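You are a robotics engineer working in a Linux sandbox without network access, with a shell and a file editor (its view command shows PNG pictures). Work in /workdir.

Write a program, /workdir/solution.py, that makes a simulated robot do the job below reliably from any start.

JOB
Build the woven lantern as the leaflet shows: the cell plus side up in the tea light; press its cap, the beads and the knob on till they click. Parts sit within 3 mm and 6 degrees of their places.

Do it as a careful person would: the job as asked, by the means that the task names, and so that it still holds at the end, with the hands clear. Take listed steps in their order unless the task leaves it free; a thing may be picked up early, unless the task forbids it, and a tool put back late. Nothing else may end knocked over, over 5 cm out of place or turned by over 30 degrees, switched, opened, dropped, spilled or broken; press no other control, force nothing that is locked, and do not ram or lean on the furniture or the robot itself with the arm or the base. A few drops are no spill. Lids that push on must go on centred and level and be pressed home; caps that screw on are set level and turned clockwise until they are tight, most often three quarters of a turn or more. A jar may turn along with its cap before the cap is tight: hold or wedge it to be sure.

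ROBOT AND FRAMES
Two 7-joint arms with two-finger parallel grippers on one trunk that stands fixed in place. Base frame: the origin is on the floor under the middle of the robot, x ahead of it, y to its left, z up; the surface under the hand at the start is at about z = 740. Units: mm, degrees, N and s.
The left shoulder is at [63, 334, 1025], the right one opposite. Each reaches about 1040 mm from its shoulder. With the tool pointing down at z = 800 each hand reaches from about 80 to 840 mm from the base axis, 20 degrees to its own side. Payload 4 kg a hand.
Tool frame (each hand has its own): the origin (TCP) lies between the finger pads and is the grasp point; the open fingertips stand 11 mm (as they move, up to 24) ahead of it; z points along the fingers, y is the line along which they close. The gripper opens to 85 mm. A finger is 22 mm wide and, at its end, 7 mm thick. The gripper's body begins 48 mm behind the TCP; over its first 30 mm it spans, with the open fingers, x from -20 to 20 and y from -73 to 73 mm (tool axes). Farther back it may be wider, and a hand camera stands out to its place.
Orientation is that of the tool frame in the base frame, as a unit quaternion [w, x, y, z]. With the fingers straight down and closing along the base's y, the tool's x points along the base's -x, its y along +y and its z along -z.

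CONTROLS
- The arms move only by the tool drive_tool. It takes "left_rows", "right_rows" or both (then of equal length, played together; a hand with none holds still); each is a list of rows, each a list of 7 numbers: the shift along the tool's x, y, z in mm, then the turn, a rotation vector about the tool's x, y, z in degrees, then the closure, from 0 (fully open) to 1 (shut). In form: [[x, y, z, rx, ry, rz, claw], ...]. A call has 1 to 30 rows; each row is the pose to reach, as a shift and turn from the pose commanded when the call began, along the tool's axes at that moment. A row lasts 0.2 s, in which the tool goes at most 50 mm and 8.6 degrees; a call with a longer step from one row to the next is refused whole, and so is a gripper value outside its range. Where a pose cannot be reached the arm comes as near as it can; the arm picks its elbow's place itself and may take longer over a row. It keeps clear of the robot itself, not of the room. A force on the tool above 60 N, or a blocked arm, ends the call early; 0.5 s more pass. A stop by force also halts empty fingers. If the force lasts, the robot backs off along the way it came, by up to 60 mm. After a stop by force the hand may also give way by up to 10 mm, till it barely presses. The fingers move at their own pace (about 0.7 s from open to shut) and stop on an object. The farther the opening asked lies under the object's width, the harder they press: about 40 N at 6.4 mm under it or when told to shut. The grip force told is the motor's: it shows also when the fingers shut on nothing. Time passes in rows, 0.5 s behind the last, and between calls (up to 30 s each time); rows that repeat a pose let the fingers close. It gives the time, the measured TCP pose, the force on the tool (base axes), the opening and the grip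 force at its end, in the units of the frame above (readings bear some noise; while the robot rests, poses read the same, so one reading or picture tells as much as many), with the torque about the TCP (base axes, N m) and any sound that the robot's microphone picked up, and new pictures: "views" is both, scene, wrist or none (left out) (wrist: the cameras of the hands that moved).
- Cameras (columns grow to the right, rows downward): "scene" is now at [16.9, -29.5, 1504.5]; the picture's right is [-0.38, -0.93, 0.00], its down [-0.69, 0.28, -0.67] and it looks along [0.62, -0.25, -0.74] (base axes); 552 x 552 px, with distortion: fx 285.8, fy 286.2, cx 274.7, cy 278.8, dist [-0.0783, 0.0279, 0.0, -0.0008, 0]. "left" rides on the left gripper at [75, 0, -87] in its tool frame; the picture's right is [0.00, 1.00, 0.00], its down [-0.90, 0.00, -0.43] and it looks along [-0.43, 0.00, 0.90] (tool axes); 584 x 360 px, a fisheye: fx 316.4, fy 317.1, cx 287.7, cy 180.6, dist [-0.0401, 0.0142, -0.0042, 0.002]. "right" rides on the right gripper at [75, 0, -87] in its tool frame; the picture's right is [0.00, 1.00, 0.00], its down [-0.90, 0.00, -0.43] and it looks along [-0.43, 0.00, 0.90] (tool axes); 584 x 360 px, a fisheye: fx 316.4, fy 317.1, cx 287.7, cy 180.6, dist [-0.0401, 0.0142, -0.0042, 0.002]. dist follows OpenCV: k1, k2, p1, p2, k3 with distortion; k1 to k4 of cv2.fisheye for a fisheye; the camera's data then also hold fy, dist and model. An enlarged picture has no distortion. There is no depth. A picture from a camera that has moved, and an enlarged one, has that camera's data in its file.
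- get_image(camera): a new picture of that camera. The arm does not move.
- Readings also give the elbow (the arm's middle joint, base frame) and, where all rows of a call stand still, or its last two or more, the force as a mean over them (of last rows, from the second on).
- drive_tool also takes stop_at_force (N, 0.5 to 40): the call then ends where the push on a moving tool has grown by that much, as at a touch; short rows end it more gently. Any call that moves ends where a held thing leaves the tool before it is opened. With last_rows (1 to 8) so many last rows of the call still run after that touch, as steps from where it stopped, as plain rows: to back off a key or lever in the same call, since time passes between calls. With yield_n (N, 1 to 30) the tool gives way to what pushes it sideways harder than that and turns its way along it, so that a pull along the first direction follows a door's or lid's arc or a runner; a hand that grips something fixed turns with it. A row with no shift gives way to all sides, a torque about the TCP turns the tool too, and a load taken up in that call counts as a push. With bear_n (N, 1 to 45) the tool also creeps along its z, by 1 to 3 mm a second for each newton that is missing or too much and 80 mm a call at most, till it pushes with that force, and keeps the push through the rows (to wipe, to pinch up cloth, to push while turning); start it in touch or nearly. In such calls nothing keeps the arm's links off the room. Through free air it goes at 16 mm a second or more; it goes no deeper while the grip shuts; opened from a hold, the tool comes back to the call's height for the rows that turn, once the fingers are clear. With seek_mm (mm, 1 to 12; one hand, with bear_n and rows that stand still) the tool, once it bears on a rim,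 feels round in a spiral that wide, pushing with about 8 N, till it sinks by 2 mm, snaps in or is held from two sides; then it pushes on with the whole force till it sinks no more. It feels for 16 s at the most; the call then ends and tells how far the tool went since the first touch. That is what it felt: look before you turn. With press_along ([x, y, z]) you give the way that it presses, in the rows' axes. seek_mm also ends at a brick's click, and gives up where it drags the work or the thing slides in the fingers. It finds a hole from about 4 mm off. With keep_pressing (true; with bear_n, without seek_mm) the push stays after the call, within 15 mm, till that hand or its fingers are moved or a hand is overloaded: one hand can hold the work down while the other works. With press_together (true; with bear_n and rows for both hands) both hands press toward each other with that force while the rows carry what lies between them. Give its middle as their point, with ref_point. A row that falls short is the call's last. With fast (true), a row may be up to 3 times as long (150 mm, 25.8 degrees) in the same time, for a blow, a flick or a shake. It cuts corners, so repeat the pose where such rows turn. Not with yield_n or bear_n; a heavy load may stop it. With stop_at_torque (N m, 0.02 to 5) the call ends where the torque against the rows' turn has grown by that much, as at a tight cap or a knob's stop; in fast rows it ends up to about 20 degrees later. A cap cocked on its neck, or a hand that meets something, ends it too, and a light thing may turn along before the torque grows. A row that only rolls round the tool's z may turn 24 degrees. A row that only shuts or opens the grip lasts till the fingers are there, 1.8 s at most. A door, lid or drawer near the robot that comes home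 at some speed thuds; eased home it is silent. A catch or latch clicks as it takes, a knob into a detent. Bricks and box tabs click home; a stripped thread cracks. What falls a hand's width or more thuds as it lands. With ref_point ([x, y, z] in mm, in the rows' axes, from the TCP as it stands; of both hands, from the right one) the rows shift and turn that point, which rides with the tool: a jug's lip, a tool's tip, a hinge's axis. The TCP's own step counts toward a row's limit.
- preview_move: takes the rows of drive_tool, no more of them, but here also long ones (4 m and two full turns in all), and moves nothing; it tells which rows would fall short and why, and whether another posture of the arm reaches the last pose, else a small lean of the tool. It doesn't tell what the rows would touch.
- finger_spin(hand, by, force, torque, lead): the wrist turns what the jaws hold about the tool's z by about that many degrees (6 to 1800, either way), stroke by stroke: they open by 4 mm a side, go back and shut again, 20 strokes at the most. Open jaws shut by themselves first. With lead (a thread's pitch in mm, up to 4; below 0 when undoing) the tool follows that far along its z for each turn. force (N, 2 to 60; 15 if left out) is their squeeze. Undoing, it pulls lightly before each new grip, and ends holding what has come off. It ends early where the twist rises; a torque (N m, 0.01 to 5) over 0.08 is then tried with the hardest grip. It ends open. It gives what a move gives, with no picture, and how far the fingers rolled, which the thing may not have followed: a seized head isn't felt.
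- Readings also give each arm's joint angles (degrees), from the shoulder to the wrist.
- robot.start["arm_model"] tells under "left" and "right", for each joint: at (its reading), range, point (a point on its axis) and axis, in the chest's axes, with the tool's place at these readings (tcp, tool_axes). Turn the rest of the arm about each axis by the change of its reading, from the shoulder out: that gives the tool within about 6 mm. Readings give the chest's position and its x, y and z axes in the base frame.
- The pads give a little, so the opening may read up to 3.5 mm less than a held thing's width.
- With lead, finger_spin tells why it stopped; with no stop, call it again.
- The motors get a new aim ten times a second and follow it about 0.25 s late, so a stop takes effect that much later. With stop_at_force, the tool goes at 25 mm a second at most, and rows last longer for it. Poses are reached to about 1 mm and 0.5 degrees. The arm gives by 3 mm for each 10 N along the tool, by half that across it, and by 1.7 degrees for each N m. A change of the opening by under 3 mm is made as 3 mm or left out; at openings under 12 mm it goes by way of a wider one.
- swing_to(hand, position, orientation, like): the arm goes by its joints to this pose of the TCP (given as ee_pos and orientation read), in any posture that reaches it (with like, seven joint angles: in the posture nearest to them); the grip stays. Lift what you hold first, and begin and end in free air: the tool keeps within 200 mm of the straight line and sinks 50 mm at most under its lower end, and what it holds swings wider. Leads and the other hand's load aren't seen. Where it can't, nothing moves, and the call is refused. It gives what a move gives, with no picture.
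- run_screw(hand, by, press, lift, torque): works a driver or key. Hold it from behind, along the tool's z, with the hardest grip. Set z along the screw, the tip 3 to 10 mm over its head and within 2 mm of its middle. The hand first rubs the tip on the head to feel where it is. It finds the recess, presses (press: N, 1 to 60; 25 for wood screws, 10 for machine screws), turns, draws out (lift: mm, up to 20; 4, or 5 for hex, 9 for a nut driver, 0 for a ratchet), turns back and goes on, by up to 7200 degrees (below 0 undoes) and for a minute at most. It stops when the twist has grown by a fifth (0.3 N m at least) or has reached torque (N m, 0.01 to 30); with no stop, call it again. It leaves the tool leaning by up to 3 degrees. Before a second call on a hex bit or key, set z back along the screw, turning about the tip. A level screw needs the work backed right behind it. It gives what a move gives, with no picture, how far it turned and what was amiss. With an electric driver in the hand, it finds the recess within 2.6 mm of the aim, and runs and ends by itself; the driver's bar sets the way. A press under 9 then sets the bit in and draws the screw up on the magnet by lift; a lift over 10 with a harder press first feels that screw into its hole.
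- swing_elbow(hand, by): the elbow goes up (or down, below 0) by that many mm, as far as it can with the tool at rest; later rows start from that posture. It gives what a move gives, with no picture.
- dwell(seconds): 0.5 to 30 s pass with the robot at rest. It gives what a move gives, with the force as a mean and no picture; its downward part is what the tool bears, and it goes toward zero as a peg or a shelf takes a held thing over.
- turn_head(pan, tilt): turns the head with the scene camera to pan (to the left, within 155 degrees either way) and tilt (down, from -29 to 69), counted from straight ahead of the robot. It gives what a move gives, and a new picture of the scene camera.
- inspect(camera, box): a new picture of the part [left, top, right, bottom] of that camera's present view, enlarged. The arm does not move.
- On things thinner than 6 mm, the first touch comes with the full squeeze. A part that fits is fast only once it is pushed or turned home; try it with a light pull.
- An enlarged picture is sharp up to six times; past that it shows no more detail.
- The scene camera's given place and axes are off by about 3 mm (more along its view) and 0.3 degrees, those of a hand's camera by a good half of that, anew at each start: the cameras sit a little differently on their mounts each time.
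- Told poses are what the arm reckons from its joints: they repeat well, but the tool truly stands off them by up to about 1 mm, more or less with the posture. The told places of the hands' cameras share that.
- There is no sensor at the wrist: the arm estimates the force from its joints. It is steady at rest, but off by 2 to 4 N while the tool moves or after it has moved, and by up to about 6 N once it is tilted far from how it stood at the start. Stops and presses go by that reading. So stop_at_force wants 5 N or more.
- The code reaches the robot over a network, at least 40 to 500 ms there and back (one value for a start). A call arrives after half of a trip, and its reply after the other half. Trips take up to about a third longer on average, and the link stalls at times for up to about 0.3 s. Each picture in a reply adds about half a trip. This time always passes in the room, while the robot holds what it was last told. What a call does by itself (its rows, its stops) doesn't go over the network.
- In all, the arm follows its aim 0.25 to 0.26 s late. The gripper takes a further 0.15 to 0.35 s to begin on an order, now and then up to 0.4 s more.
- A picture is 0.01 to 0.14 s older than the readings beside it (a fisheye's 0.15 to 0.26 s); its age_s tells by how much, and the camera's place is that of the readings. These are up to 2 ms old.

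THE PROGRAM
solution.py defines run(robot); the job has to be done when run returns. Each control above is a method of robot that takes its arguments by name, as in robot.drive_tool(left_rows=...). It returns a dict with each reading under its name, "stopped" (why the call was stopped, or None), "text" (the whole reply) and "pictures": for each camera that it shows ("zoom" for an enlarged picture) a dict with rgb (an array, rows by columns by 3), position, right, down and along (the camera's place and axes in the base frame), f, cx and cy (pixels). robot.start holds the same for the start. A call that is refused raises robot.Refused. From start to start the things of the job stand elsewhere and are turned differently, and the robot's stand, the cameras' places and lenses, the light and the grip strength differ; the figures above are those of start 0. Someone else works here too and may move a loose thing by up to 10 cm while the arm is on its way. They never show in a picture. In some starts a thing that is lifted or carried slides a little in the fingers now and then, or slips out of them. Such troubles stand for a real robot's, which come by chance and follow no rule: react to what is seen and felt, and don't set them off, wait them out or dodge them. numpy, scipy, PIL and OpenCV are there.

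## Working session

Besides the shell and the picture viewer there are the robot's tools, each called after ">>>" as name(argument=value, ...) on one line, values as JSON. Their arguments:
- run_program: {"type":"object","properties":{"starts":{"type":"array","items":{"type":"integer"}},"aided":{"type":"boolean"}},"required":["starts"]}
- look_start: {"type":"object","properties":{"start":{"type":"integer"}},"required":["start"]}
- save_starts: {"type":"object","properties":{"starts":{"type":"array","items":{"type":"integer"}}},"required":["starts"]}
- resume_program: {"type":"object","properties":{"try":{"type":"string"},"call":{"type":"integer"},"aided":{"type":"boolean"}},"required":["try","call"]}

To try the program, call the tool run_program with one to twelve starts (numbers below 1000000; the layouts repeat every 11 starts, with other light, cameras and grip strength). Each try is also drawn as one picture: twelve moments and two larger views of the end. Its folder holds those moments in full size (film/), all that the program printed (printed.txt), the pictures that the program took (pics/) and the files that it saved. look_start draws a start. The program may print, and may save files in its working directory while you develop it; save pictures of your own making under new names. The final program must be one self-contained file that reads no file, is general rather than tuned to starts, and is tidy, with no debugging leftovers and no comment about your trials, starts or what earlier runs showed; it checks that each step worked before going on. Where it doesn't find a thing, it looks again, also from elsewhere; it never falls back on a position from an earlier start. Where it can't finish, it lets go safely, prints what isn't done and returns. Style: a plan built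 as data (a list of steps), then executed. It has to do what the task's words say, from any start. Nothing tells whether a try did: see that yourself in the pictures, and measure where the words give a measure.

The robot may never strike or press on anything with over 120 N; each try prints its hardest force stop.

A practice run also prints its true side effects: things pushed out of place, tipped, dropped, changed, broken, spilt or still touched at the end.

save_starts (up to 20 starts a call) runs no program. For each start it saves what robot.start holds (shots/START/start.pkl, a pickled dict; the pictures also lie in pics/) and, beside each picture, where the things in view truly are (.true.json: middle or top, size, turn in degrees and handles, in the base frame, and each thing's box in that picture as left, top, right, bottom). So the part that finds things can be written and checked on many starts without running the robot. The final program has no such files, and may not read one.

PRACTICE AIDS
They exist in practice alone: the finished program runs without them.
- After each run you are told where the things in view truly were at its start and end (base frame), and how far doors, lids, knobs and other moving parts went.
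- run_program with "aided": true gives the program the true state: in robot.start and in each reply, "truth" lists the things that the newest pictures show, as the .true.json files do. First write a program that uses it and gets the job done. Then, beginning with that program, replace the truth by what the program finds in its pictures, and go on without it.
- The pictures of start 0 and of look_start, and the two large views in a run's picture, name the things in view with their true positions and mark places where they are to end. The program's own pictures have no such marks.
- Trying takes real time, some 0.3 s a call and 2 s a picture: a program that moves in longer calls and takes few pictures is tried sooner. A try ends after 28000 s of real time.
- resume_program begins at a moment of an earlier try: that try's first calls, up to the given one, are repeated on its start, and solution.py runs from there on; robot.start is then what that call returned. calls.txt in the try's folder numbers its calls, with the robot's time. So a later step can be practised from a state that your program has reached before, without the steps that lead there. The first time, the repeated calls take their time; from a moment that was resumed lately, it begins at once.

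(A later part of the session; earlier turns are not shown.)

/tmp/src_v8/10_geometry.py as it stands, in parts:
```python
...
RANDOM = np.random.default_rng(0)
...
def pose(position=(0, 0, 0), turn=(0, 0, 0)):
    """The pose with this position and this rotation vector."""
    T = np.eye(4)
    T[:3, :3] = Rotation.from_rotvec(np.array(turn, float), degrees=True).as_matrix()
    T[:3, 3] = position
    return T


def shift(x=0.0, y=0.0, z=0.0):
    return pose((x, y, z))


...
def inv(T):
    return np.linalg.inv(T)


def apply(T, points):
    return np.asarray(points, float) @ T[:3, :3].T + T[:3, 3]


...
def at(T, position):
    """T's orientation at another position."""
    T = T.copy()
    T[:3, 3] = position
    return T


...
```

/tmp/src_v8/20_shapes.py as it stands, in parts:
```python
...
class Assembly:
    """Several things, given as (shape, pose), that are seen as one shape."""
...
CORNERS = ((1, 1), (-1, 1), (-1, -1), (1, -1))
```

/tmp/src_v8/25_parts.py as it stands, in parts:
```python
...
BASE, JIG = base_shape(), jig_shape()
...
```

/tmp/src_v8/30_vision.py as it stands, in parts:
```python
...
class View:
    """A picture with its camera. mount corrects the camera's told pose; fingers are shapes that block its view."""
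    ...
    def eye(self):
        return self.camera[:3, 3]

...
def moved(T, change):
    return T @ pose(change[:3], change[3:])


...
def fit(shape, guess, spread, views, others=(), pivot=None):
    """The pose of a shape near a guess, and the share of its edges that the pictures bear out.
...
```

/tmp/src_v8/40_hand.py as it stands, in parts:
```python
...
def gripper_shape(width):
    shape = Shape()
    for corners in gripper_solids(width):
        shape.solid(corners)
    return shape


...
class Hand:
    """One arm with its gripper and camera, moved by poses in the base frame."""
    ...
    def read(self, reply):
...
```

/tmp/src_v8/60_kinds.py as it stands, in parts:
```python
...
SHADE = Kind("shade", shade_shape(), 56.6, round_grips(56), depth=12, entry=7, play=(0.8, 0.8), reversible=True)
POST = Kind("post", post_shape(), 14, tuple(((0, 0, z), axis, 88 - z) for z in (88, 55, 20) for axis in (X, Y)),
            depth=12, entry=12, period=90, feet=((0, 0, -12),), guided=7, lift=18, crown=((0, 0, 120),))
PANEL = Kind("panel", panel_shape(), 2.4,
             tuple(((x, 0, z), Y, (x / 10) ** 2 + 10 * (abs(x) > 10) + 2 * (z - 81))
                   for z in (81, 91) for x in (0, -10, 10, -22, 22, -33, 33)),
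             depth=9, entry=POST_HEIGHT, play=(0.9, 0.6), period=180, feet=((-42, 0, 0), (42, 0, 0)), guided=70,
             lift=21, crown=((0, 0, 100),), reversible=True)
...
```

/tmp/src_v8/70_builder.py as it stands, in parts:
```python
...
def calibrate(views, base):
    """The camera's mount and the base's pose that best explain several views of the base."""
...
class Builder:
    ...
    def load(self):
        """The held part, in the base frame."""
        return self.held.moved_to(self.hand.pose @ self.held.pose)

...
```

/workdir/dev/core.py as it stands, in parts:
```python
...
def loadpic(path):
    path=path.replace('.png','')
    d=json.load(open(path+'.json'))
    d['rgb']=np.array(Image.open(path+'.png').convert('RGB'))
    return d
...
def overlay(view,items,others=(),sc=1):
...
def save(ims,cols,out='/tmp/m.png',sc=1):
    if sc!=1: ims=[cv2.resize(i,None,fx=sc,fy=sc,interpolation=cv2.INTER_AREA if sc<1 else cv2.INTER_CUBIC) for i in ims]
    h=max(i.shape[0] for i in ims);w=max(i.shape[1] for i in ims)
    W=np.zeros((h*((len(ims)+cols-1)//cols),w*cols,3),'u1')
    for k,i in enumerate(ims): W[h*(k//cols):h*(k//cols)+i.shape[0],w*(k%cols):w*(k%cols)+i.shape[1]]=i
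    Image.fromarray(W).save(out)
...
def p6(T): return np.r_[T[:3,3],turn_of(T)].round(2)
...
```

```bash
cd /workdir && cat > /tmp/t1.py <<'E'
exec(open('/workdir/dev/core.py').read())
d='runs/047_start201/pics/'
vs=[View(loadpic(d+f'{n}_zoom.png')) for n in (435,436)]
st=pickle.load(open(sorted(glob.glob('shots/*/start.pkl'))[0],'rb'))
class R: start=st
devread=lambda *a:None
h=Hand(R,'right')
P=vs[0].told@inv(h.camera_on_tool); print(p6(P))
base=pose((626,-418,766))
marks=[(BASE,base)]+[(POST.shape,base@shift(46*i,46*j)) for i,j in CORNERS]
for v in vs:
    e,q=fit(Assembly(marks),np.eye(4),(2,2,2,.15,.15,.15),[v],[],base@shift(z=100)); v.camera=inv(e)@v.camera; print(q)
g=[(gripper_shape(2),P)]
seat=base@shift(0,46,115); pads=at(P,apply(seat,(0,0,81)))
res=[]
for k in range(30):
    T0=moved(pads,RANDOM.normal(size=6)*(8,0,8,0,5,0))@inv(pads)@seat
    T,q=fit(PANEL.shape,T0,(3,.3,3,.4,3,.4),vs,g+marks,pads); res.append((q,T))
res.sort(key=lambda r:-r[0])
for q,T in res[:8]: print(round(q,2),p6(inv(pads)@T@inv(seat)@pads))
save([overlay(v,[(PANEL.shape,res[0][1])],g+marks) for v in vs],2)
E
python3 /tmp/t1.py; grep -h "held change" runs/0{33,35,38,44,20,18,12}_*/log.txt | python3 -c "
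import sys,re,numpy as np
for l in sys.stdin:
    v=np.array(l.split('[')[1].split(']')[0].split(),float)
    if np.abs(v).max()>2.5: print(l.strip())
"
```

```text
[ 630.89 -371.16  984.23  179.68   -0.83   -6.09]
0.5051546391752577
0.5878378378378378
0.49 [ 3.72  0.31 10.52 -0.32 -4.81  0.33]
0.48 [ 3.38  0.2  10.39 -0.32 -4.57  0.33]
0.47 [ 3.49  0.23  7.56 -0.41 -4.09  0.41]
0.44 [-10.99   0.05   8.05   0.12   1.27  -0.41]
0.44 [ 3.42  0.18  1.22 -0.31 -4.13  0.34]
0.44 [ 3.53  0.3  -6.47 -0.15 -4.38  0.43]
0.44 [ 3.51  0.29 -6.27 -0.22 -4.18  0.42]
0.44 [ 3.57  0.36 -6.45 -0.18 -4.18  0.48]
55   98   held change [ 1.65  0.38  8.61  0.08  0.02 -0.01] 0.82 w 31.9
177  324   held change [-0.8  -0.68  2.71 -0.13  0.31 -0.05] 0.78 w 14.0
534 1062   held change [ 0.57 -0.03 -3.48 -0.    0.    0.  ] 0.78 w 17.6
500  965   held change [ 0.36  0.25 -0.05 -0.14 -3.37  0.07] 0.92 w 2.9
270  521   held change [-0.83 -0.12 12.4   0.46  0.41  0.14] 0.53 w 2.4
275  530   held change [-0.17  0.28  3.58 -0.07  2.05  0.06] 0.51 w 2.4
468  841   held change [-0.36  0.03 -0.61 -0.16  3.29 -0.1 ] 0.89 w 2.8
349  620   held change [-2.85  0.09  3.8   0.23  1.94  0.27] 0.93 w 2.3
526  907   held change [-0.47  0.28  0.21  0.11  3.85 -0.17] 0.91 w 2.9
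248  437   held change [-0.23 -0.03  6.74  0.24 -0.46  0.14] 0.82 w 2.3
107  181   held change [-0.32 -0.73  2.54  0.16  0.05  0.  ] 0.9 w 56.0
443  715   held change [ 0.24 -0.2   0.19  0.   -4.49 -0.08] 0.85 w 2.9
272  479   held change [-0.71 -0.38  2.61 -0.13  0.47 -0.17] 0.82 w 2.4
181  275   held change [-2.86  0.72 -1.51  0.08 -0.27  0.06] 0.61 w 13.9
314  638   held change [ 0.85 -0.33  0.89 -0.05 -3.12 -0.52] 0.9 w 2.3
484  972   held change [-0.35 -0.28  1.27  0.09  4.08  0.03] 0.93 w 2.9
462  728   held change [-1.2  -0.34 -6.89  0.3  -5.1  -0.14] 0.73 w 2.4
482  753   held change [  1.79   0.14  -0.33  -0.05 -15.53  -0.11] 0.61 w 2.4
493  766   held change [ 2.65  0.15 -0.42  0.14 -2.87 -0.31] 0.74 w 2.4
504  779   held change [ 0.03  0.16 -0.59  0.14 -3.52 -0.12] 0.75 w 2.4
517  798   held change [-9.65 -0.21 -2.29 -0.22 -7.65  0.32] 0.44 w 2.4
175  290   held change [-1.52 -0.12 -0.11  0.    2.8   0.07] 0.58 w 14.0
228  372   held change [-0.55  0.12  3.99 -0.11  0.17 -0.44] 0.98 w 2.4
254  414   held change [ 0.24  0.05  6.06  0.24 -0.17  0.42] 0.97 w 2.4
267  441   held change [ 0.21  0.01  3.32  0.19 -0.    0.08] 0.98 w 2.4
491  807   held change [ 0.4   0.01  0.18  0.19  2.73 -0.11] 0.92 w 2.8
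503  825   held change [ 0.2   0.33  0.31 -0.12 -2.58 -0.11] 0.86 w 2.8
269  498   held change [-0.18  0.45  2.55  0.16 -0.23  0.01] 0.77 w 13.9
481  718   held change [ 3.21 -0.86  0.08 -0.06  0.03  0.03] 0.8 w 3.0grep: runs/035_*/log.txt: No such file or directory
```

View /tmp/m.png

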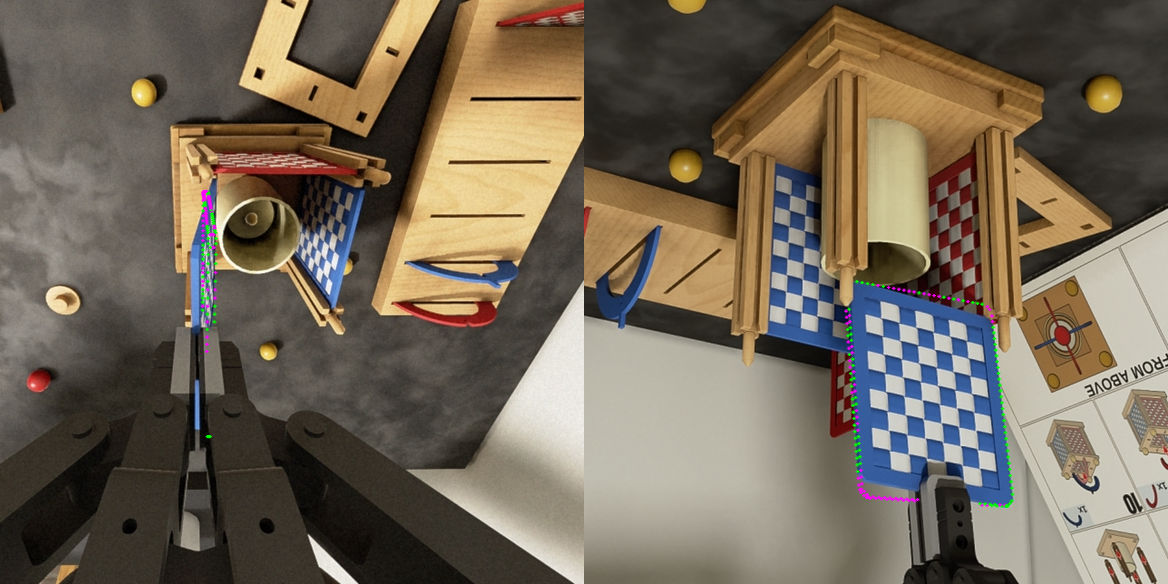

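```bash
cd /workdir && cat > /tmp/t1.py <<'E'
exec(open('/workdir/dev/core.py').read())
d='runs/047_start201/pics/'
L=lambda n,m=np.eye(4):View(loadpic(d+f'{n:03d}_zoom.png'),m)
mount,base=calibrate([L(n) for n in (34,38,42,46)],pose((626,-417,766))); print(p6(base))
st=pickle.load(open(sorted(glob.glob('shots/*/start.pkl'))[0],'rb'))
class R: start=st
devread=lambda *a:None
h=Hand(R,'right'); ims=[]
for n in (435,439,443,447):
    vs=[L(n,mount),L(n+1)]
    P=vs[0].told@inv(h.camera_on_tool); print('hand',p6(P))
    marks=[(BASE,base)]+[(POST.shape,base@shift(46*i,46*j)) for i,j in CORNERS]
    pan=[(PANEL.shape,base@pose((46,0,0),(0,0,90))),(PANEL.shape,base@shift(0,-46)),(SHADE.shape,base)]
    g=[(gripper_shape(2),P)]
    seat=base@shift(0,46,115); seat[1,3]=P[1,3]; pads=at(P,apply(seat,(0,0,81)))
    for v in vs:
        e,q=fit(Assembly(marks),np.eye(4),(2,2,2,.15,.15,.15),[v],pan+g+[(PANEL.shape,seat)],base@shift(z=100)); print(round(q,2),p6(inv(base)@e@base))
        if v is vs[1]: v.camera=inv(e)@v.camera
    res=[]
    for k in range(30):
        T0=moved(pads,RANDOM.normal(size=6)*(8,0,8,0,5,0))@inv(pads)@seat
        T,q=fit(PANEL.shape,T0,(3,.3,3,.4,3,.4),vs,g+marks+pan,pads); res.append((q,T))
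    res.sort(key=lambda r:-r[0])
    for q,T in res[:3]: print('  ',round(q,2),p6(inv(seat)@T))
    if n in (435,447): ims+=[overlay(v,[(PANEL.shape,res[0][1])]+marks,g+pan) for v in vs]
save(ims,2)
E
python3 /tmp/t1.py
```

```text
  calib view [ 626.47 -415.59  769.36    0.16   -0.04   -0.32] 0.97
  calib view [ 625.46 -415.19  769.51    0.06    0.07   -0.29] 1.0
  calib view [ 626.48 -418.33  769.38    0.15   -0.12   -0.28] 0.95
  calib view [ 625.11 -416.51  769.7     0.09   -0.02   -0.26] 1.0
  calibrated [ 1.92 -1.02  3.63 -0.13 -0.29  0.03 -0.36  0.21 -0.03 -0.27]
[ 625.64 -416.79  765.97    0.      0.     -0.27]
hand [ 630.89 -371.16  984.23  179.68   -0.83   -6.09]
0.57 [2.12 0.24 1.59 0.02 0.03 0.06]
0.75 [-5.13  1.35 -1.1  -0.03  0.07  0.03]
   0.43 [ -1.47  -0.79 -15.27  -0.16   2.08   0.01]
   0.42 [  0.2   -0.96 -14.02  -0.3    0.29  -0.26]
   0.41 [-11.15  -0.82  -2.08  -0.33   5.36  -0.51]
hand [ 630.69 -371.47  976.82  179.8    -0.83   -7.75]
0.81 [-0.08  0.18  0.13  0.07 -0.01 -0.14]
0.81 [-4.57  0.3  -2.04 -0.05  0.14  0.15]
   0.45 [-9.77 -0.77 -9.73 -0.3   2.6  -0.46]
   0.45 [ -3.34  -0.72 -18.69  -0.17   3.78  -0.12]
   0.44 [-1.56 -1.   -9.88 -0.36  2.63 -0.58]
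hand [ 629.98 -370.46  982.75  179.71   -1.57   -6.11]
0.52 [1.67 0.61 1.44 0.01 0.03 0.05]
0.59 [-4.33 -0.76 -1.94  0.03  0.01 -0.13]
   0.41 [ -5.5   -0.31 -10.71   0.09   5.94  -0.26]
   0.38 [-2.34 -0.26  8.12  0.08 -1.93 -0.49]
   0.37 [-3.15 -0.32  8.95  0.1   5.71 -0.6 ]
hand [ 629.24 -369.4   976.58  179.83   -1.57   -7.48]
0.77 [ 0.21  1.16  0.92  0.04 -0.01 -0.05]
0.74 [-5.11  1.43 -1.39 -0.08  0.15  0.21]
   0.46 [ -4.21  -0.73 -18.74  -0.1    3.37  -0.36]
   0.45 [ -0.85  -0.76 -17.04  -0.07  -0.08  -0.32]
   0.44 [-2.58 -0.74 -9.25 -0.18  2.46 -0.81]
```

View /tmp/m.png

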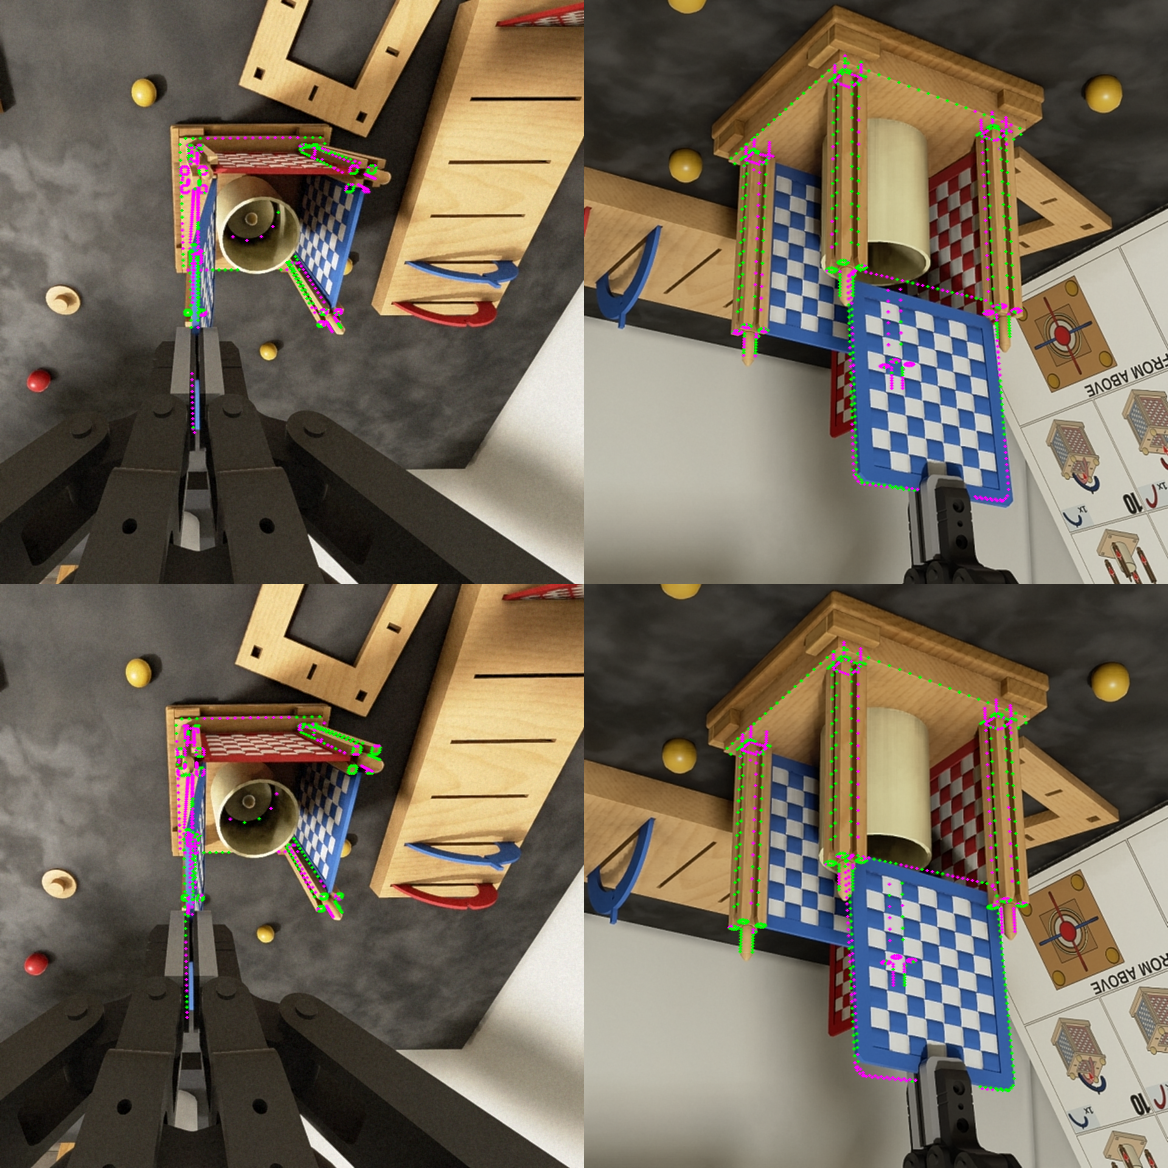

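```bash
cd /workdir && cat >> /tmp/t1.py <<'E'
E
sed -i 's/(8,0,8,0,5,0)/(6,1,6,4,4,2)/; s/(3,.3,3,.4,3,.4)/(3,1,3,2,2,2)/; s/range(30)/range(80)/' /tmp/t1.py
sed -i 's/^save(ims,2)/ims=[ims[0],ims[1],cv2.resize(L(435).rgb[160:460,100:300],None,fx=2,fy=2,interpolation=cv2.INTER_CUBIC),cv2.resize(L(410).rgb[160:460,100:300],None,fx=2,fy=2,interpolation=cv2.INTER_CUBIC)];save(ims,2)/; s/\]+marks,g+pan/],g+pan+marks/' /tmp/t1.py; python3 /tmp/t1.py | tail -24; sed -n 372,412p runs/047_start201/calls.txt | tr '\n' ';'
```

```text
hand [ 630.89 -371.16  984.23  179.68   -0.83   -6.09]
0.57 [2.12 0.24 1.59 0.02 0.03 0.06]
0.75 [-5.13  1.35 -1.1  -0.03  0.07  0.03]
   0.73 [  5.29 -11.33 -13.69  -5.97  -0.64  -0.07]
   0.68 [  5.04 -10.93 -13.4   -5.92  -0.77  -0.42]
   0.68 [  4.87 -10.8  -13.36  -5.93  -0.7   -0.63]
hand [ 630.69 -371.47  976.82  179.8    -0.83   -7.75]
0.81 [-0.08  0.17  0.12  0.07 -0.01 -0.14]
0.81 [-4.57  0.3  -2.04 -0.05  0.14  0.15]
   0.61 [  3.27  -8.13 -14.08  -4.11   0.11   0.3 ]
   0.61 [  3.44  -8.23 -14.09  -4.14   0.13   0.3 ]
   0.6 [  3.34  -8.2  -14.15  -4.09   0.22   0.33]
hand [ 629.98 -370.46  982.75  179.71   -1.57   -6.11]
0.49 [1.11 0.67 0.61 0.01 0.01 0.03]
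0.59 [-4.32 -0.77 -1.93  0.03  0.01 -0.13]
   0.7 [  5.08 -13.44 -13.98  -8.68  -1.42   0.06]
   0.7 [  4.99 -13.47 -13.98  -8.59  -1.23   0.18]
   0.7 [  5.32 -13.47 -13.95  -8.69  -1.7    0.07]
hand [ 629.24 -369.4   976.58  179.83   -1.57   -7.48]
0.77 [ 0.21  1.16  0.92  0.04 -0.01 -0.05]
0.74 [-5.11  1.42 -1.39 -0.08  0.15  0.22]
   0.79 [  2.77  -8.39 -21.26  -4.24  -0.75  -0.54]
   0.79 [  2.64  -8.4  -21.26  -4.27  -0.73  -0.5 ]
   0.6 [  2.05  -7.4  -13.48  -3.67   0.01  -0.49]
372 703.1 s drive_tool;373 703.2 s inspect;374 703.3 s inspect;375 707.5 s drive_tool;376 708.5 s drive_tool;377 709.9 s drive_tool;378 711.7 s drive_tool;379 711.7 s inspect;380 711.9 s inspect;381 715.9 s drive_tool;382 716.8 s drive_tool;383 716.9 s inspect;384 718.3 s drive_tool;385 718.4 s inspect;386 720.3 s drive_tool;387 722.9 s drive_tool;388 724.6 s drive_tool;389 726.4 s drive_tool;390 730.4 s drive_tool;391 731.6 s drive_tool;392 731.7 s inspect;393 731.8 s inspect;394 734.7 s drive_tool;395 735.9 s drive_tool;396 736.0 s inspect;397 736.1 s inspect;398 739.1 s drive_tool;399 740.2 s drive_tool;400 740.3 s inspect;401 740.5 s inspect;402 743.4 s drive_tool;403 744.5 s drive_tool;404 744.6 s inspect;405 744.8 s inspect;406 747.3 s drive_tool;407 748.7 s drive_tool;408 750.7 s drive_tool;409 754.2 s drive_tool;410 754.3 s inspect;411 754.4 s inspect;412 756.3 s drive_tool;
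```

View /tmp/m.png

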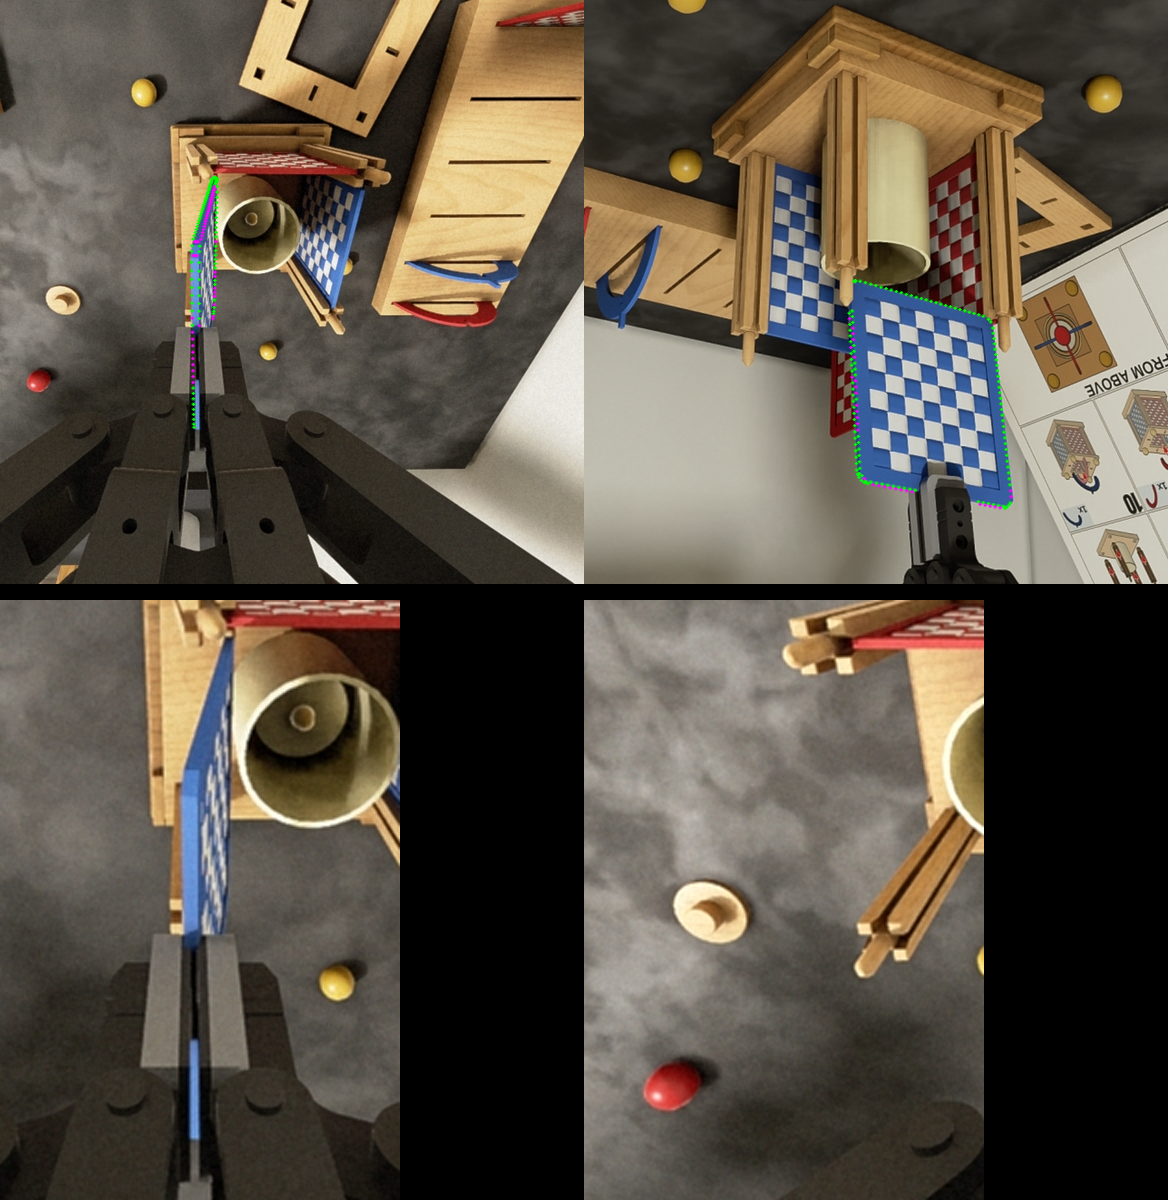

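```bash
cd /workdir; for r in 012 018 020 033 038 044; do for f in runs/${r}_*/log.txt; do grep -H -B3 "left the tool at\|TROUBLE.*slipped" $f | grep -v "^--" | cut -c6-200; done; done 2>/dev/null | head -60; grep -h "TRUE\|left the tool at" runs/036_*/log.txt runs/032_start16/log.txt | cut -c1-200; grep -h "DROP.*\(panel\|arch\)" runs/028_*/log.txt
```

```text
018_start1/log.txt- 225  355   look [ 617.43 -676.41  744.47   -0.74   -0.58   90.34] 0.78
018_start1/log.txt- 228  361   gripped 2.5 [-0.3  1.1  2. ]
018_start1/log.txt- 229  362     > stopped in row 4 (right hand): the held thing left the tool; the commanded pose is now the measured one
018_start1/log.txt: 229  362 TROUBLE the panel has slipped out of the fingers
018_start4/log.txt- 332  536   look [ 771.07 -366.86  739.02    0.      0.      3.56] 0.97
018_start4/log.txt- 335  541   gripped 26.9 [ 0.1 -0.5  0.6]
018_start4/log.txt- 337  543     > stopped in row 4 (right hand): the held thing left the tool; the commanded pose is now the measured one
018_start4/log.txt: 337  543 TROUBLE the frame has slipped out of the fingers
020_start1/log.txt-  98  168   look [ 637.54 -216.17  740.11    0.      0.      0.  ] 0.94
020_start1/log.txt- 101  174   gripped 55.3 [-0.4  0.7  2.4]
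020_start1/log.txt- 102  175     > stopped in row 2 (right hand): the held thing left the tool; the commanded pose is now the measured one
020_start1/log.txt: 102  175   left the tool at [ 637.91 -215.92  746.61    0.     -0.     -0.  ] 56.0 2.0
020_start24/log.txt- 131  214   hold [ 427.9  -374.9   739.42    0.      0.      0.  ] yaw 180 tilt 0 cost 0.2 [ 0.  0. 49.]
020_start24/log.txt- 134  222   look [ 425.43 -374.15  738.75    0.      0.      0.  ] 0.85
020_start24/log.txt- 137  227   gripped 55.7 [-1.2  0.  -0.8]
020_start24/log.txt: 138  229 TROUBLE the shade has slipped out of the fingers
020_start6/log.txt- 104  166   gripped 55.6 [-1.7  0.5  1.9]
020_start6/log.txt- 109  172   lantern [ 0.2 -0.2 -0. ] 0.97 [0.02 0.4  0.07] 0.97
020_start6/log.txt- 109  172   held change [ 0.05  0.92  0.14 -0.11 -0.13 -0.  ] 0.81 w 55.6
020_start6/log.txt: 112  180 TROUBLE the shade has slipped out of the fingers
033_start31/log.txt- 193  355   gripped 14.0 27.3 [-1.   0.3  1.3] [ 0.4  -0.13 -0.24]
033_start31/log.txt- 195  360     > heard: thud
033_start31/log.txt- 195  360     > stopped in row 10 (right hand): the held thing left the tool; the commanded pose is now the measured one
033_start31/log.txt: 195  360   left the tool at [ 656.8  -281.41  919.72    0.1    -0.11    0.52] 0.0 21.6
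033_start31/log.txt: 196  361 TROUBLE the post has slipped out of the fingers
038_start58/log.txt- 156  264   gripped 14.0 41.8 [ 1.   0.6 -0.1] [-0.11  0.6  -0.  ]
038_start58/log.txt- 158  268     > heard: thud
038_start58/log.txt- 158  268     > stopped in row 10 (right hand): the held thing left the tool; the commanded pose is now the measured one
038_start58/log.txt: 158  268   left the tool at [ 655.96 -281.32  920.48    0.16   -0.13    0.26] 0.0 33.1
038_start58/log.txt: 159  270 TROUBLE the post has slipped out of the fingers
044_start106/log.txt-  44   82   gripped 37.6 38.3 [ 1.7 -0.4  0.6] [-0.09  0.16 -0.2 ]
044_start106/log.txt-  46   86     > heard: thud
044_start106/log.txt-  46   86     > stopped in row 8 (right hand): the held thing left the tool; the commanded pose is now the measured one
044_start106/log.txt:  46   86   left the tool at [ 525.39 -521.32  899.72   -0.     -0.      0.  ] 0.0 30.8
044_start106/log.txt:  47   87 TROUBLE the tea light has slipped out of the fingers
 186  315   left the tool at [ 642.55 -470.41  908.32    1.44   -0.7   142.25] 8.0 0.1
 217  372 TRUE [([581.0, -539.0, 755.0], 92)] FOUND [(array([ 582., -540.,  754.]), 88)] cpu 23
 266  466 TRUE [([581.0, -539.0, 755.0], 92)] FOUND [(array([ 582., -540.,  754.]), 88)] cpu 22
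 295  536 TRUE [([581.0, -539.0, 755.0], 92)] FOUND [(array([ 582., -540.,  754.]), 88)] cpu 25
 132  227   left the tool at [ 630.25 -623.73  908.04   -0.      0.13   90.27] 8.0 0.1
 163  282 TRUE [([617.0, -684.0, 802.0], 11)] FOUND [(array([ 617., -684.,  801.]), 11)] cpu 21
 225  408   left the tool at [ 652.02 -578.48  909.65    3.02   -0.99  119.87] 8.0 0.0
 266  495 TRUE [([627.0, -662.0, 763.0], 90)] FOUND [(array([ 627., -662.,  763.]), 90)] cpu 36
 315  587 TRUE [([627.0, -662.0, 763.0], 90)] FOUND [(array([ 627., -662.,  762.]), 90)] cpu 25
 344  652 TRUE [([627.0, -662.0, 763.0], 90)] FOUND [(array([ 627., -662.,  762.]), 90)] cpu 20
 164  300   left the tool at [ 634.61 -515.4   908.48    0.13    0.39  149.84] 8.1 0.1
 195  361 TRUE [([630.0, -501.0, 759.0], 76)] FOUND [(array([ 630., -499.,  750.]), 89)] cpu 24
 296  557 TRUE [([629.0, -503.0, 759.0], 76)] FOUND [(array([ 628., -503.,  758.]), 76)] cpu 25
 325  628 TRUE [([629.0, -503.0, 759.0], 76)] FOUND [(array([ 629., -502.,  752.]), 84)] cpu 21
 186  329   left the tool at [ 659.23 -570.49  908.65    0.52   -0.52  105.19] 7.9 0.1
 226  418 TRUE [([626.0, -618.0, 763.0], 90)] FOUND [(array([ 625., -618.,  762.]), 90)] cpu 37
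 275  516 TRUE [([626.0, -618.0, 763.0], 90)] FOUND [(array([ 625., -618.,  762.]), 90)] cpu 25
 304  588 TRUE [([626.0, -618.0, 763.0], 90)] FOUND [(array([ 625., -618.,  763.]), 90)] cpu 23
 162  298   left the tool at [ 634.   -516.16  909.66   -0.18   -0.08  150.17] 8.0 0.0
 230  473 TRUE [([635.0, -491.0, 779.0], 67)] FOUND [] cpu 75
 428  908 TRUE [([628.0, -504.0, 771.0], 69), ([612.0, -512.0, 770.0], 74)] FOUND [] cpu 92
 524 1152 TRUE [([628.0, -504.0, 771.0], 69), ([612.0, -512.0, 770.0], 74)] FOUND [] cpu 93
 571 1276 TRUE [([628.0, -504.0, 771.0], 69), ([612.0, -512.0, 770.0], 74)] FOUND [] cpu 51
  52   99   left the tool at [ 673.72 -463.54  795.31   -0.18   -0.54    0.23] 6.0 39.6
  83  156 TRUE [] FOUND [(array([ 670., -464.,  815.]), 0)] cpu 23
 137  264   left the tool at [ 670.61 -371.18  835.82   -0.1    -0.      0.21] 0.0 33.0
 168  320 TRUE [] FOUND [(array([ 671., -372.,  815.]), 0)] cpu 24
 204  399   left the tool at [ 657.2  -469.95  908.31    0.25   -0.     89.45] 8.0 0.0
 244  486 TRUE [([656.0, -566.0, 799.0], 44)] FOUND [(array([ 666., -569.,  798.]), 54)] cpu 38
 368  572   left the tool at [ 624.51 -286.12  914.25    0.11   -0.23    0.  ] 25.2 0.0
 408  648 TRUE [([486.0, -509.0, 749.0], 0), ([672.0, -464.0, 885.0], 0)] FOUND [(array([ 760., -171.,  765.]), 0)] cpu 38
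 443  723   left the tool at [ 531.93 -475.6   914.43    0.     -0.      0.  ] 24.4 0.0
 484  805 TRUE [([459.0, -644.0, 749.0], 89), ([672.0, -464.0, 885.0], 0)] FOUND [(array([ 458., -644.,  749.]), 87)] cpu 38
 537  938 TRUE [([789.0, -465.0, 749.0], 0), ([672.0, -464.0, 885.0], 0)] FOUND [(array([ 788., -465.,  750.]), 55)] cpu 38
 588 1066 TRUE [([429.0, -204.0, 749.0], 123), ([672.0, -464.0, 885.0], 0)] FOUND [(array([ 427., -205.,  750.]), 124)] cpu 37
 644 1206 TRUE [([789.0, -459.0, 749.0], 0), ([672.0, -464.0, 885.0], 0)] FOUND [(array([ 788., -460.,  747.]), 0)] cpu 36
 706 1316   left the tool at [ 566.84 -541.4   922.32    0.22    0.27  127.71] 10.1 0.0
 738 1369 TRUE [([481.0, -558.0, 741.0], 90)] FOUND [(array([ 476., -557.,  741.]), 89)] cpu 21
 750 1413   left the tool at [ 373.19 -299.09  773.31   -2.67 -119.99 -130.94] 0.0 34.3
 781 1463 TRUE [([392.0, -276.0, 741.0], 90)] FOUND [(array([ 390., -272.,  741.]), 90)] cpu 23
 826 1568 TRUE [([627.0, -250.0, 741.0], 90)] FOUND [(array([ 624., -247.,  741.]), 90)] cpu 23
 959 1768   left the tool at [ 435.07 -536.32  931.87   36.1    76.17  138.48] 0.0 34.7
 990 1817 TRUE [([496.0, -581.0, 758.0], 91)] FOUND [(array([ 495., -586.,  758.]), 91)] cpu 20
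1033 1918 TRUE [([377.0, -273.0, 741.0], 90)] FOUND [(array([ 375., -278.,  741.]), 90)] cpu 24
1138 2122 TRUE [([626.0, -421.0, 898.0], 7)] FOUND [(array([ 634., -422.,  900.]), 20)] cpu 37
1187 2215 TRUE [([626.0, -421.0, 898.0], 7)] FOUND [(array([ 625., -422.,  902.]), 6)] cpu 21
1216 2279 TRUE [([626.0, -421.0, 898.0], 7)] FOUND [(array([ 628., -422.,  901.]), 9)] cpu 22
 218  356 DROP red arch [ 576. -523.  934.] [([635.0, -499.0, 755.0], -30.0, 112, [731.0, 780.0])]
 282  457 DROP right panel [ 647. -575.  950.] [([634.0, -622.0, 808.0], -90.0, 25, [762.0, 854.0])]
 375  604 DROP blue arch [ 622. -465.  933.] [([646.0, -517.0, 754.0], -97.0, 99, [732.0, 776.0])]
 415  664 DROP far panel [ 686. -474.  950.] [([645.0, -537.0, 763.0], -88.0, 90, [762.0, 765.0])]
 193  312 DROP red arch [ 575. -571.  933.] [([546.0, -503.0, 769.0], 90.0, 169, [731.0, 807.0])]
 256  408 DROP right panel [ 632. -616.  950.] [([664.0, -661.0, 783.0], -90.0, 65, [761.0, 805.0])]
 349  557 DROP blue arch [ 584. -632.  933.] [([582.0, -638.0, 763.0], -85.0, 90, [762.0, 765.0])]
 215  365 DROP red arch [ 560. -552.  933.] [([493.0, -617.0, 755.0], -89.0, 118, [740.0, 770.0])]
 278  467 DROP right panel [ 639. -544.  950.] [([631.0, -618.0, 808.0], -90.0, 22, [762.0, 855.0])]
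 371  623 DROP blue arch [ 602. -524.  932.] [([635.0, -498.0, 759.0], 26.0, 72, [739.0, 779.0])]
 411  688 DROP far panel [ 675. -440.  950.] [([660.0, -510.0, 757.0], -93.0, 88, [740.0, 775.0])]
 220  374 DROP red arch [ 590. -492.  934.] []
 282  476 DROP right panel [ 634. -512.  951.] [([578.0, -509.0, 766.0], -151.0, 88, [762.0, 770.0])]
 378  639 DROP blue arch [ 593. -553.  933.] [([539.0, -617.0, 764.0], -91.0, 92, [761.0, 768.0])]
```

```bash
cd /workdir && cat dev/quals.py; python3 dev/quals.py 044; python3 dev/quals.py 038 | grep held; cat src/50_survey.py | sed -n 1,135p
```

```text
import glob,sys,re,collections
import numpy as np
d=collections.defaultdict(list)
for f in sorted(sum((glob.glob(f'/workdir/runs/{int(r):03d}_*/log.txt') for r in sys.argv[1:]),[])):
    for l in open(f):
        if ' STEP ' in l:
            name=l.split(' STEP ')[1].strip(); key='bead' if 'bead' in name else name.split()[-1]
        m=re.search(r' (look|held change|seated|lantern) \[[^\]]*\] ([\d.]+)',l)
        if m: d[m[1],key].append(float(m[2]))
for k in sorted(d): print(k,sorted(d[k])[:5],np.median(d[k]).round(2))
('held change', 'arch') [0.78, 0.82, 0.83, 0.85, 0.85] 0.89
('held change', 'bead') [0.54, 0.6, 0.61, 0.62, 0.63] 0.7
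('held change', 'cap') [0.76, 0.76, 0.77, 0.77, 0.77] 0.77
('held change', 'cell') [0.73, 0.74, 0.83, 0.85, 0.85] 0.85
('held change', 'frame') [0.81, 0.9, 0.9, 0.93, 0.94] 0.93
('held change', 'knob') [0.65, 0.73, 0.76, 0.79, 0.84] 0.79
('held change', 'light') [0.72, 0.75, 0.76, 0.77, 0.78] 0.77
('held change', 'panel') [0.7, 0.77, 0.78, 0.78, 0.79] 0.87
('held change', 'post') [0.52, 0.57, 0.6, 0.63, 0.64] 0.72
('held change', 'shade') [0.62, 0.81, 0.83, 0.85, 0.87] 0.85
('lantern', 'arch') [0.72, 0.72, 0.73, 0.74, 0.76] 0.89
('lantern', 'bead') [0.7, 0.73, 0.74, 0.75, 0.75] 0.9
('lantern', 'cap') [0.74, 0.78, 0.79, 0.81, 0.81] 0.81
('lantern', 'cell') [0.75, 0.78, 0.78, 0.79, 0.84] 0.79
('lantern', 'frame') [0.66, 0.68, 0.71, 0.73, 0.73] 0.73
('lantern', 'knob') [0.51, 0.63, 0.65, 0.7, 0.71] 0.82
('lantern', 'light') [0.73, 0.75, 0.78, 0.85, 0.88] 0.85
('lantern', 'panel') [0.61, 0.63, 0.66, 0.67, 0.67] 0.79
('lantern', 'post') [0.58, 0.58, 0.61, 0.67, 0.67] 0.74
('lantern', 'shade') [0.81, 0.9, 0.92, 0.96, 0.97] 0.96
('look', 'arch') [0.78, 0.8, 0.81, 0.83, 0.88] 0.9
('look', 'bead') [0.98, 1.0, 1.0, 1.0, 1.0] 1.0
('look', 'cap') [0.98, 0.98, 0.98, 0.99, 0.99] 0.99
('look', 'cell') [0.99, 0.99, 1.0, 1.0, 1.0] 1.0
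('look', 'frame') [0.87, 0.93, 0.94, 0.98, 0.98] 0.98
('look', 'knob') [1.0, 1.0, 1.0, 1.0, 1.0] 1.0
('look', 'light') [0.82, 0.88, 0.89, 0.89, 0.91] 0.9
('look', 'panel') [0.49, 0.55, 0.67, 0.75, 0.75] 0.84
('look', 'post') [0.54, 0.57, 0.59, 0.7, 0.72] 0.76
('look', 'shade') [0.85, 0.9, 0.96, 0.97, 0.97] 0.97
('seated', 'arch') [0.8, 0.82, 0.83, 0.86, 0.88] 0.93
('seated', 'bead') [0.64, 0.7, 0.7, 0.75, 0.75] 0.92
('seated', 'cap') [0.76, 0.79, 0.8, 0.82, 0.9] 0.82
('seated', 'cell') [0.69, 0.72, 0.73, 0.73, 0.74] 0.73
('seated', 'frame') [0.76, 0.88, 0.89, 0.91, 0.91] 0.91
('seated', 'knob') [0.72, 0.73, 0.77, 0.77, 0.78] 0.77
('seated', 'light') [0.75, 0.78, 0.81, 0.86, 0.9] 0.86
('seated', 'panel') [0.62, 0.73, 0.73, 0.74, 0.76] 0.82
('seated', 'post') [0.54, 0.55, 0.56, 0.61, 0.62] 0.7
('seated', 'shade') [0.76, 0.78, 0.78, 0.8, 0.81] 0.8
('held change', 'arch') [0.81, 0.83, 0.84, 0.86, 0.87] 0.91
('held change', 'bead') [0.53, 0.54, 0.56, 0.58, 0.61] 0.64
('held change', 'cap') [0.6, 0.66, 0.73, 0.81, 0.82] 0.77
('held change', 'cell') [0.52, 0.59, 0.6, 0.85, 0.88] 0.72
('held change', 'frame') [0.89, 0.93, 0.94, 0.94, 0.96] 0.94
('held change', 'knob') [0.61, 0.64, 0.89, 0.9] 0.76
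('held change', 'light') [0.68, 0.69, 0.75, 0.77, 0.77] 0.76
('held change', 'panel') [0.5, 0.51, 0.53, 0.78, 0.79] 0.88
('held change', 'post') [0.59, 0.62, 0.63, 0.66, 0.66] 0.71
('held change', 'shade') [0.77, 0.81, 0.81, 0.84, 0.85] 0.82
# ---------------------------------------------------------------- finding things on the table

def colour_maps(rgb, grey):
    """How much each pixel looks like each material, from 0 to 255, given the colour of the dark table top."""
    burnt_out = ramp(cv2.GaussianBlur(rgb[..., 0].astype(np.float32), (0, 0), 0.6), 238, 250)
    exposure = max(1.0, np.log(0.32) / np.log(grey.mean() / 256))
    rgb, grey = ((values / np.float32(256)) ** np.float32(exposure) for values in (rgb, grey))
    tones = cv2.GaussianBlur(rgb, (0, 0), 0.6) / grey.mean()
    cast = (grey / grey.mean()) ** (1 - 0.55 * ramp(tones.mean(axis=2, keepdims=True), 1.0, 2.5))
    tones = (tones / cast).astype(np.float32)
    hue, _, value = cv2.split(cv2.cvtColor(tones, cv2.COLOR_RGB2HSV))
    tint = np.ptp(tones, axis=2) / (value + 0.25)
    hue = wrap(hue - 120) + 120
    ground = np.maximum(cv2.morphologyEx(cv2.blur(value, (9, 9)), cv2.MORPH_OPEN, np.ones((45, 45))), 0.8)

    def band(low, high, soft):
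        return ramp(hue, low - soft, low) * ramp(hue, high + soft, high)

    shares = {
        "table": ramp(tint, 0.24, 0.14) * ramp(value, 2.0, 1.7),
        "white": ramp(tint, 0.2, 0.12) * ramp(value / ground, 1.4, 1.8),
        "pale": ramp(tint, 0.2, 0.12) * ramp(value, 1.3, 1.7) * ramp(ground, 1.6, 2.2),
        "plain": ramp(tint, 0.18, 0.1),
        "all plain": ramp(cv2.dilate(tint, np.ones((7, 7))), 0.2, 0.12),
        "grey": 0.7 * ramp(tint, 0.2, 0.12),
        "wood": band(24, 50 + 25 * burnt_out, 10) * ramp(tint * (1 + 1.5 * burnt_out), 0.1, 0.2),
        "gold": band(38, 56 + 12 * burnt_out, 8) * ramp(tint * (1 + 0.3 * burnt_out), 0.3, 0.45),
        "straw": band(46, 72, 8) * ramp(tint, 0.04, 0.1),
        "red": band(-20, 6, 8) * ramp(tint, 0.25, 0.45),
        "blue": band(200, 235, 15) * ramp(tint, 0.2, 0.35),
        "dark": ramp(value, 1.9, 1.2),
    }
    return {material: np.rint(255 * share).astype(np.uint8) for material, share in shares.items()}


def disc(outer, inner=0.0):
    return lambda x, y: (np.hypot(x, y) <= outer) & (np.hypot(x, y) >= inner)


def block(half_x, half_y, at_x=0.0, at_y=0.0):
    """A rectangle, or its mirror images about both axes."""
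    return lambda x, y: (np.abs(np.abs(x) - at_x) <= half_x) & (np.abs(np.abs(y) - at_y) <= half_y)


def border(half_x, half_y, width):
    return lambda x, y: block(half_x + width, half_y + width)(x, y) & ~block(half_x, half_y)(x, y)


# What a thing shows from above: its period of turn (0 if round) and layers of (height, material, outline).
LOOKS = {
    "base": (90, [(26, "wood", block(56, 56)), (26, "dark", block(4, 4, 46, 46)), (20, "free", border(68, 68, 5)),
                  (24, "solid", border(50, 50, 7))]),
    "frame": (90, [(8, "wood", border(33, 33, 23)), (8, "free", block(28, 28)), (8, "free", border(60, 60, 4)),
                   (7, "solid", border(52, 52, 4))]),
    "post rack": (90, [(17, "solid", block(42, 42)), (17, "free", border(49, 49, 5)), (18, "wood", block(42, 42)),
                       (110, "solid", block(5, 5, 27, 27)), (110, "free", border(40, 40, 8))]),
    "card rack": (180, [(20, "solid", block(56, 128)), (20, "free", border(64, 133, 5)), (21, "wood", block(56, 128)),
                        (20, "solid", border(55, 124, 5))]),
    "tea light": (0, [(13, "white", disc(16, 6)), (8, "free", disc(27, 22)), (18, "all plain", disc(7)),
                      (8, "solid", disc(17, 7))]),
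    "cap": (0, [(11, "white", disc(17, 9)), (8, "free", disc(27, 22)), (20, "wood", disc(3))]),
    "cell": (0, [(19, "plain", disc(10)), (4, "wood", disc(17, 14)), (4, "free", disc(26, 21)),
                 (4, "solid", disc(17))]),
    "shade": (0, [(69, "straw", disc(28, 25)), (40, "solid", disc(28, 24)), (68, "free", disc(38, 33))]),
    "bead": (0, [(8, "gold", disc(7.5)), (8, "free", disc(16, 12)), (8, "solid", disc(7.5))]),
    "knob": (0, [(10, "red", disc(9.5)), (10, "free", disc(19, 15)), (10, "solid", disc(9.5))]),
}


class Survey:
    """Maps of the table, made from wide pictures of the right hand's camera."""

    CELL = 2.0

    def __init__(self, views, unhidden, shoulder):
        self.views, self.unhidden = views, unhidden
        self.xs = shoulder[0] + np.arange(160, 840, self.CELL)
        self.ys = shoulder[1] + np.arange(-580, 400, self.CELL)
        self.colours = []
        for view in views:
            tones = view.rgb[unhidden > 0.5].astype(np.float32)
            low, high = np.percentile(tones.sum(axis=1), [15, 50])
            grey = np.median(tones[(tones.sum(axis=1) >= low) & (tones.sum(axis=1) <= high)], axis=0)
            self.colours.append(colour_maps(view.rgb, grey))
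        self._layers = {}

    def seen(self, points, material):
        """How much these points look like a material; "free" if any view shows the table through them."""
        if material == "solid":
            return 1 - self.seen(points, "free")
        total, weight = np.zeros(points.shape[:-1], np.float32), 1e-12
        for view, colours in zip(self.views, self.colours):
            pixels = view.project(points)
            shown = sample(self.unhidden, pixels)
            if material == "free":
                total = np.maximum(total, shown * sample(colours["table"], pixels))
            else:
                steep = shown * unit(view.eye - points)[..., 2] ** 16
                total, weight = total + steep * sample(colours[material], pixels), weight + steep
        return (total if material == "free" else total / weight).astype(np.float32) / 255

    def layer(self, height, material):
        if (height, material) not in self._layers:
            points = np.stack(np.meshgrid(self.xs, self.ys, [TABLE + height], indexing="ij"), axis=-1)[:, :, 0]
            self._layers[height, material] = self.seen(points, material)
        return self._layers[height, material]

    def find(self, name, least):
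        """The places on the table that look like this thing, as (score, pose), the best first."""
        period, layers = LOOKS[name]
        x, y = np.meshgrid(*[np.arange(-160, 161, self.CELL)] * 2, indexing="ij")
        best = best_yaw = np.zeros((len(self.xs), len(self.ys)))
        for yaw in np.arange(0, period or 1, 3.0):
            c, s = np.cos(np.radians(yaw)), np.sin(np.radians(yaw))
            shares = []
            for height, material, outline in layers:
                kernel = outline(c * x + s * y, c * y - s * x).astype(np.float32)
                shares.append(cv2.filter2D(self.layer(height, material), -1, kernel / kernel.sum(),
                                           borderType=cv2.BORDER_CONSTANT))
            score = np.exp(np.log(np.clip(shares, 1e-3, 1)).mean(axis=0))
            best, best_yaw = np.maximum(best, score), np.where(score > best, yaw, best_yaw)
        best = cv2.GaussianBlur(best, (0, 0), 0.6)
        found = []
        while best.max() > least and len(found) < 8:
            i, j = np.unravel_index(best.argmax(), best.shape)
            found.append((float(best[i, j]), pose((self.xs[i], self.ys[j], TABLE), (0, 0, best_yaw[i, j]))))
            cv2.circle(best, (int(j), int(i)), 25 if period else 8, 0, -1)
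        return found

    def place_of(self, name, beside=()):
        """The likeliest pose of this thing that is clear of these others."""
        for _, T in self.find(name, 0.66):
            if not beside or clearance(T[None, :3, 3], beside, 40.0)[0] > 35:
                return T
        raise Trouble(f"the {name} is not to be seen")
```

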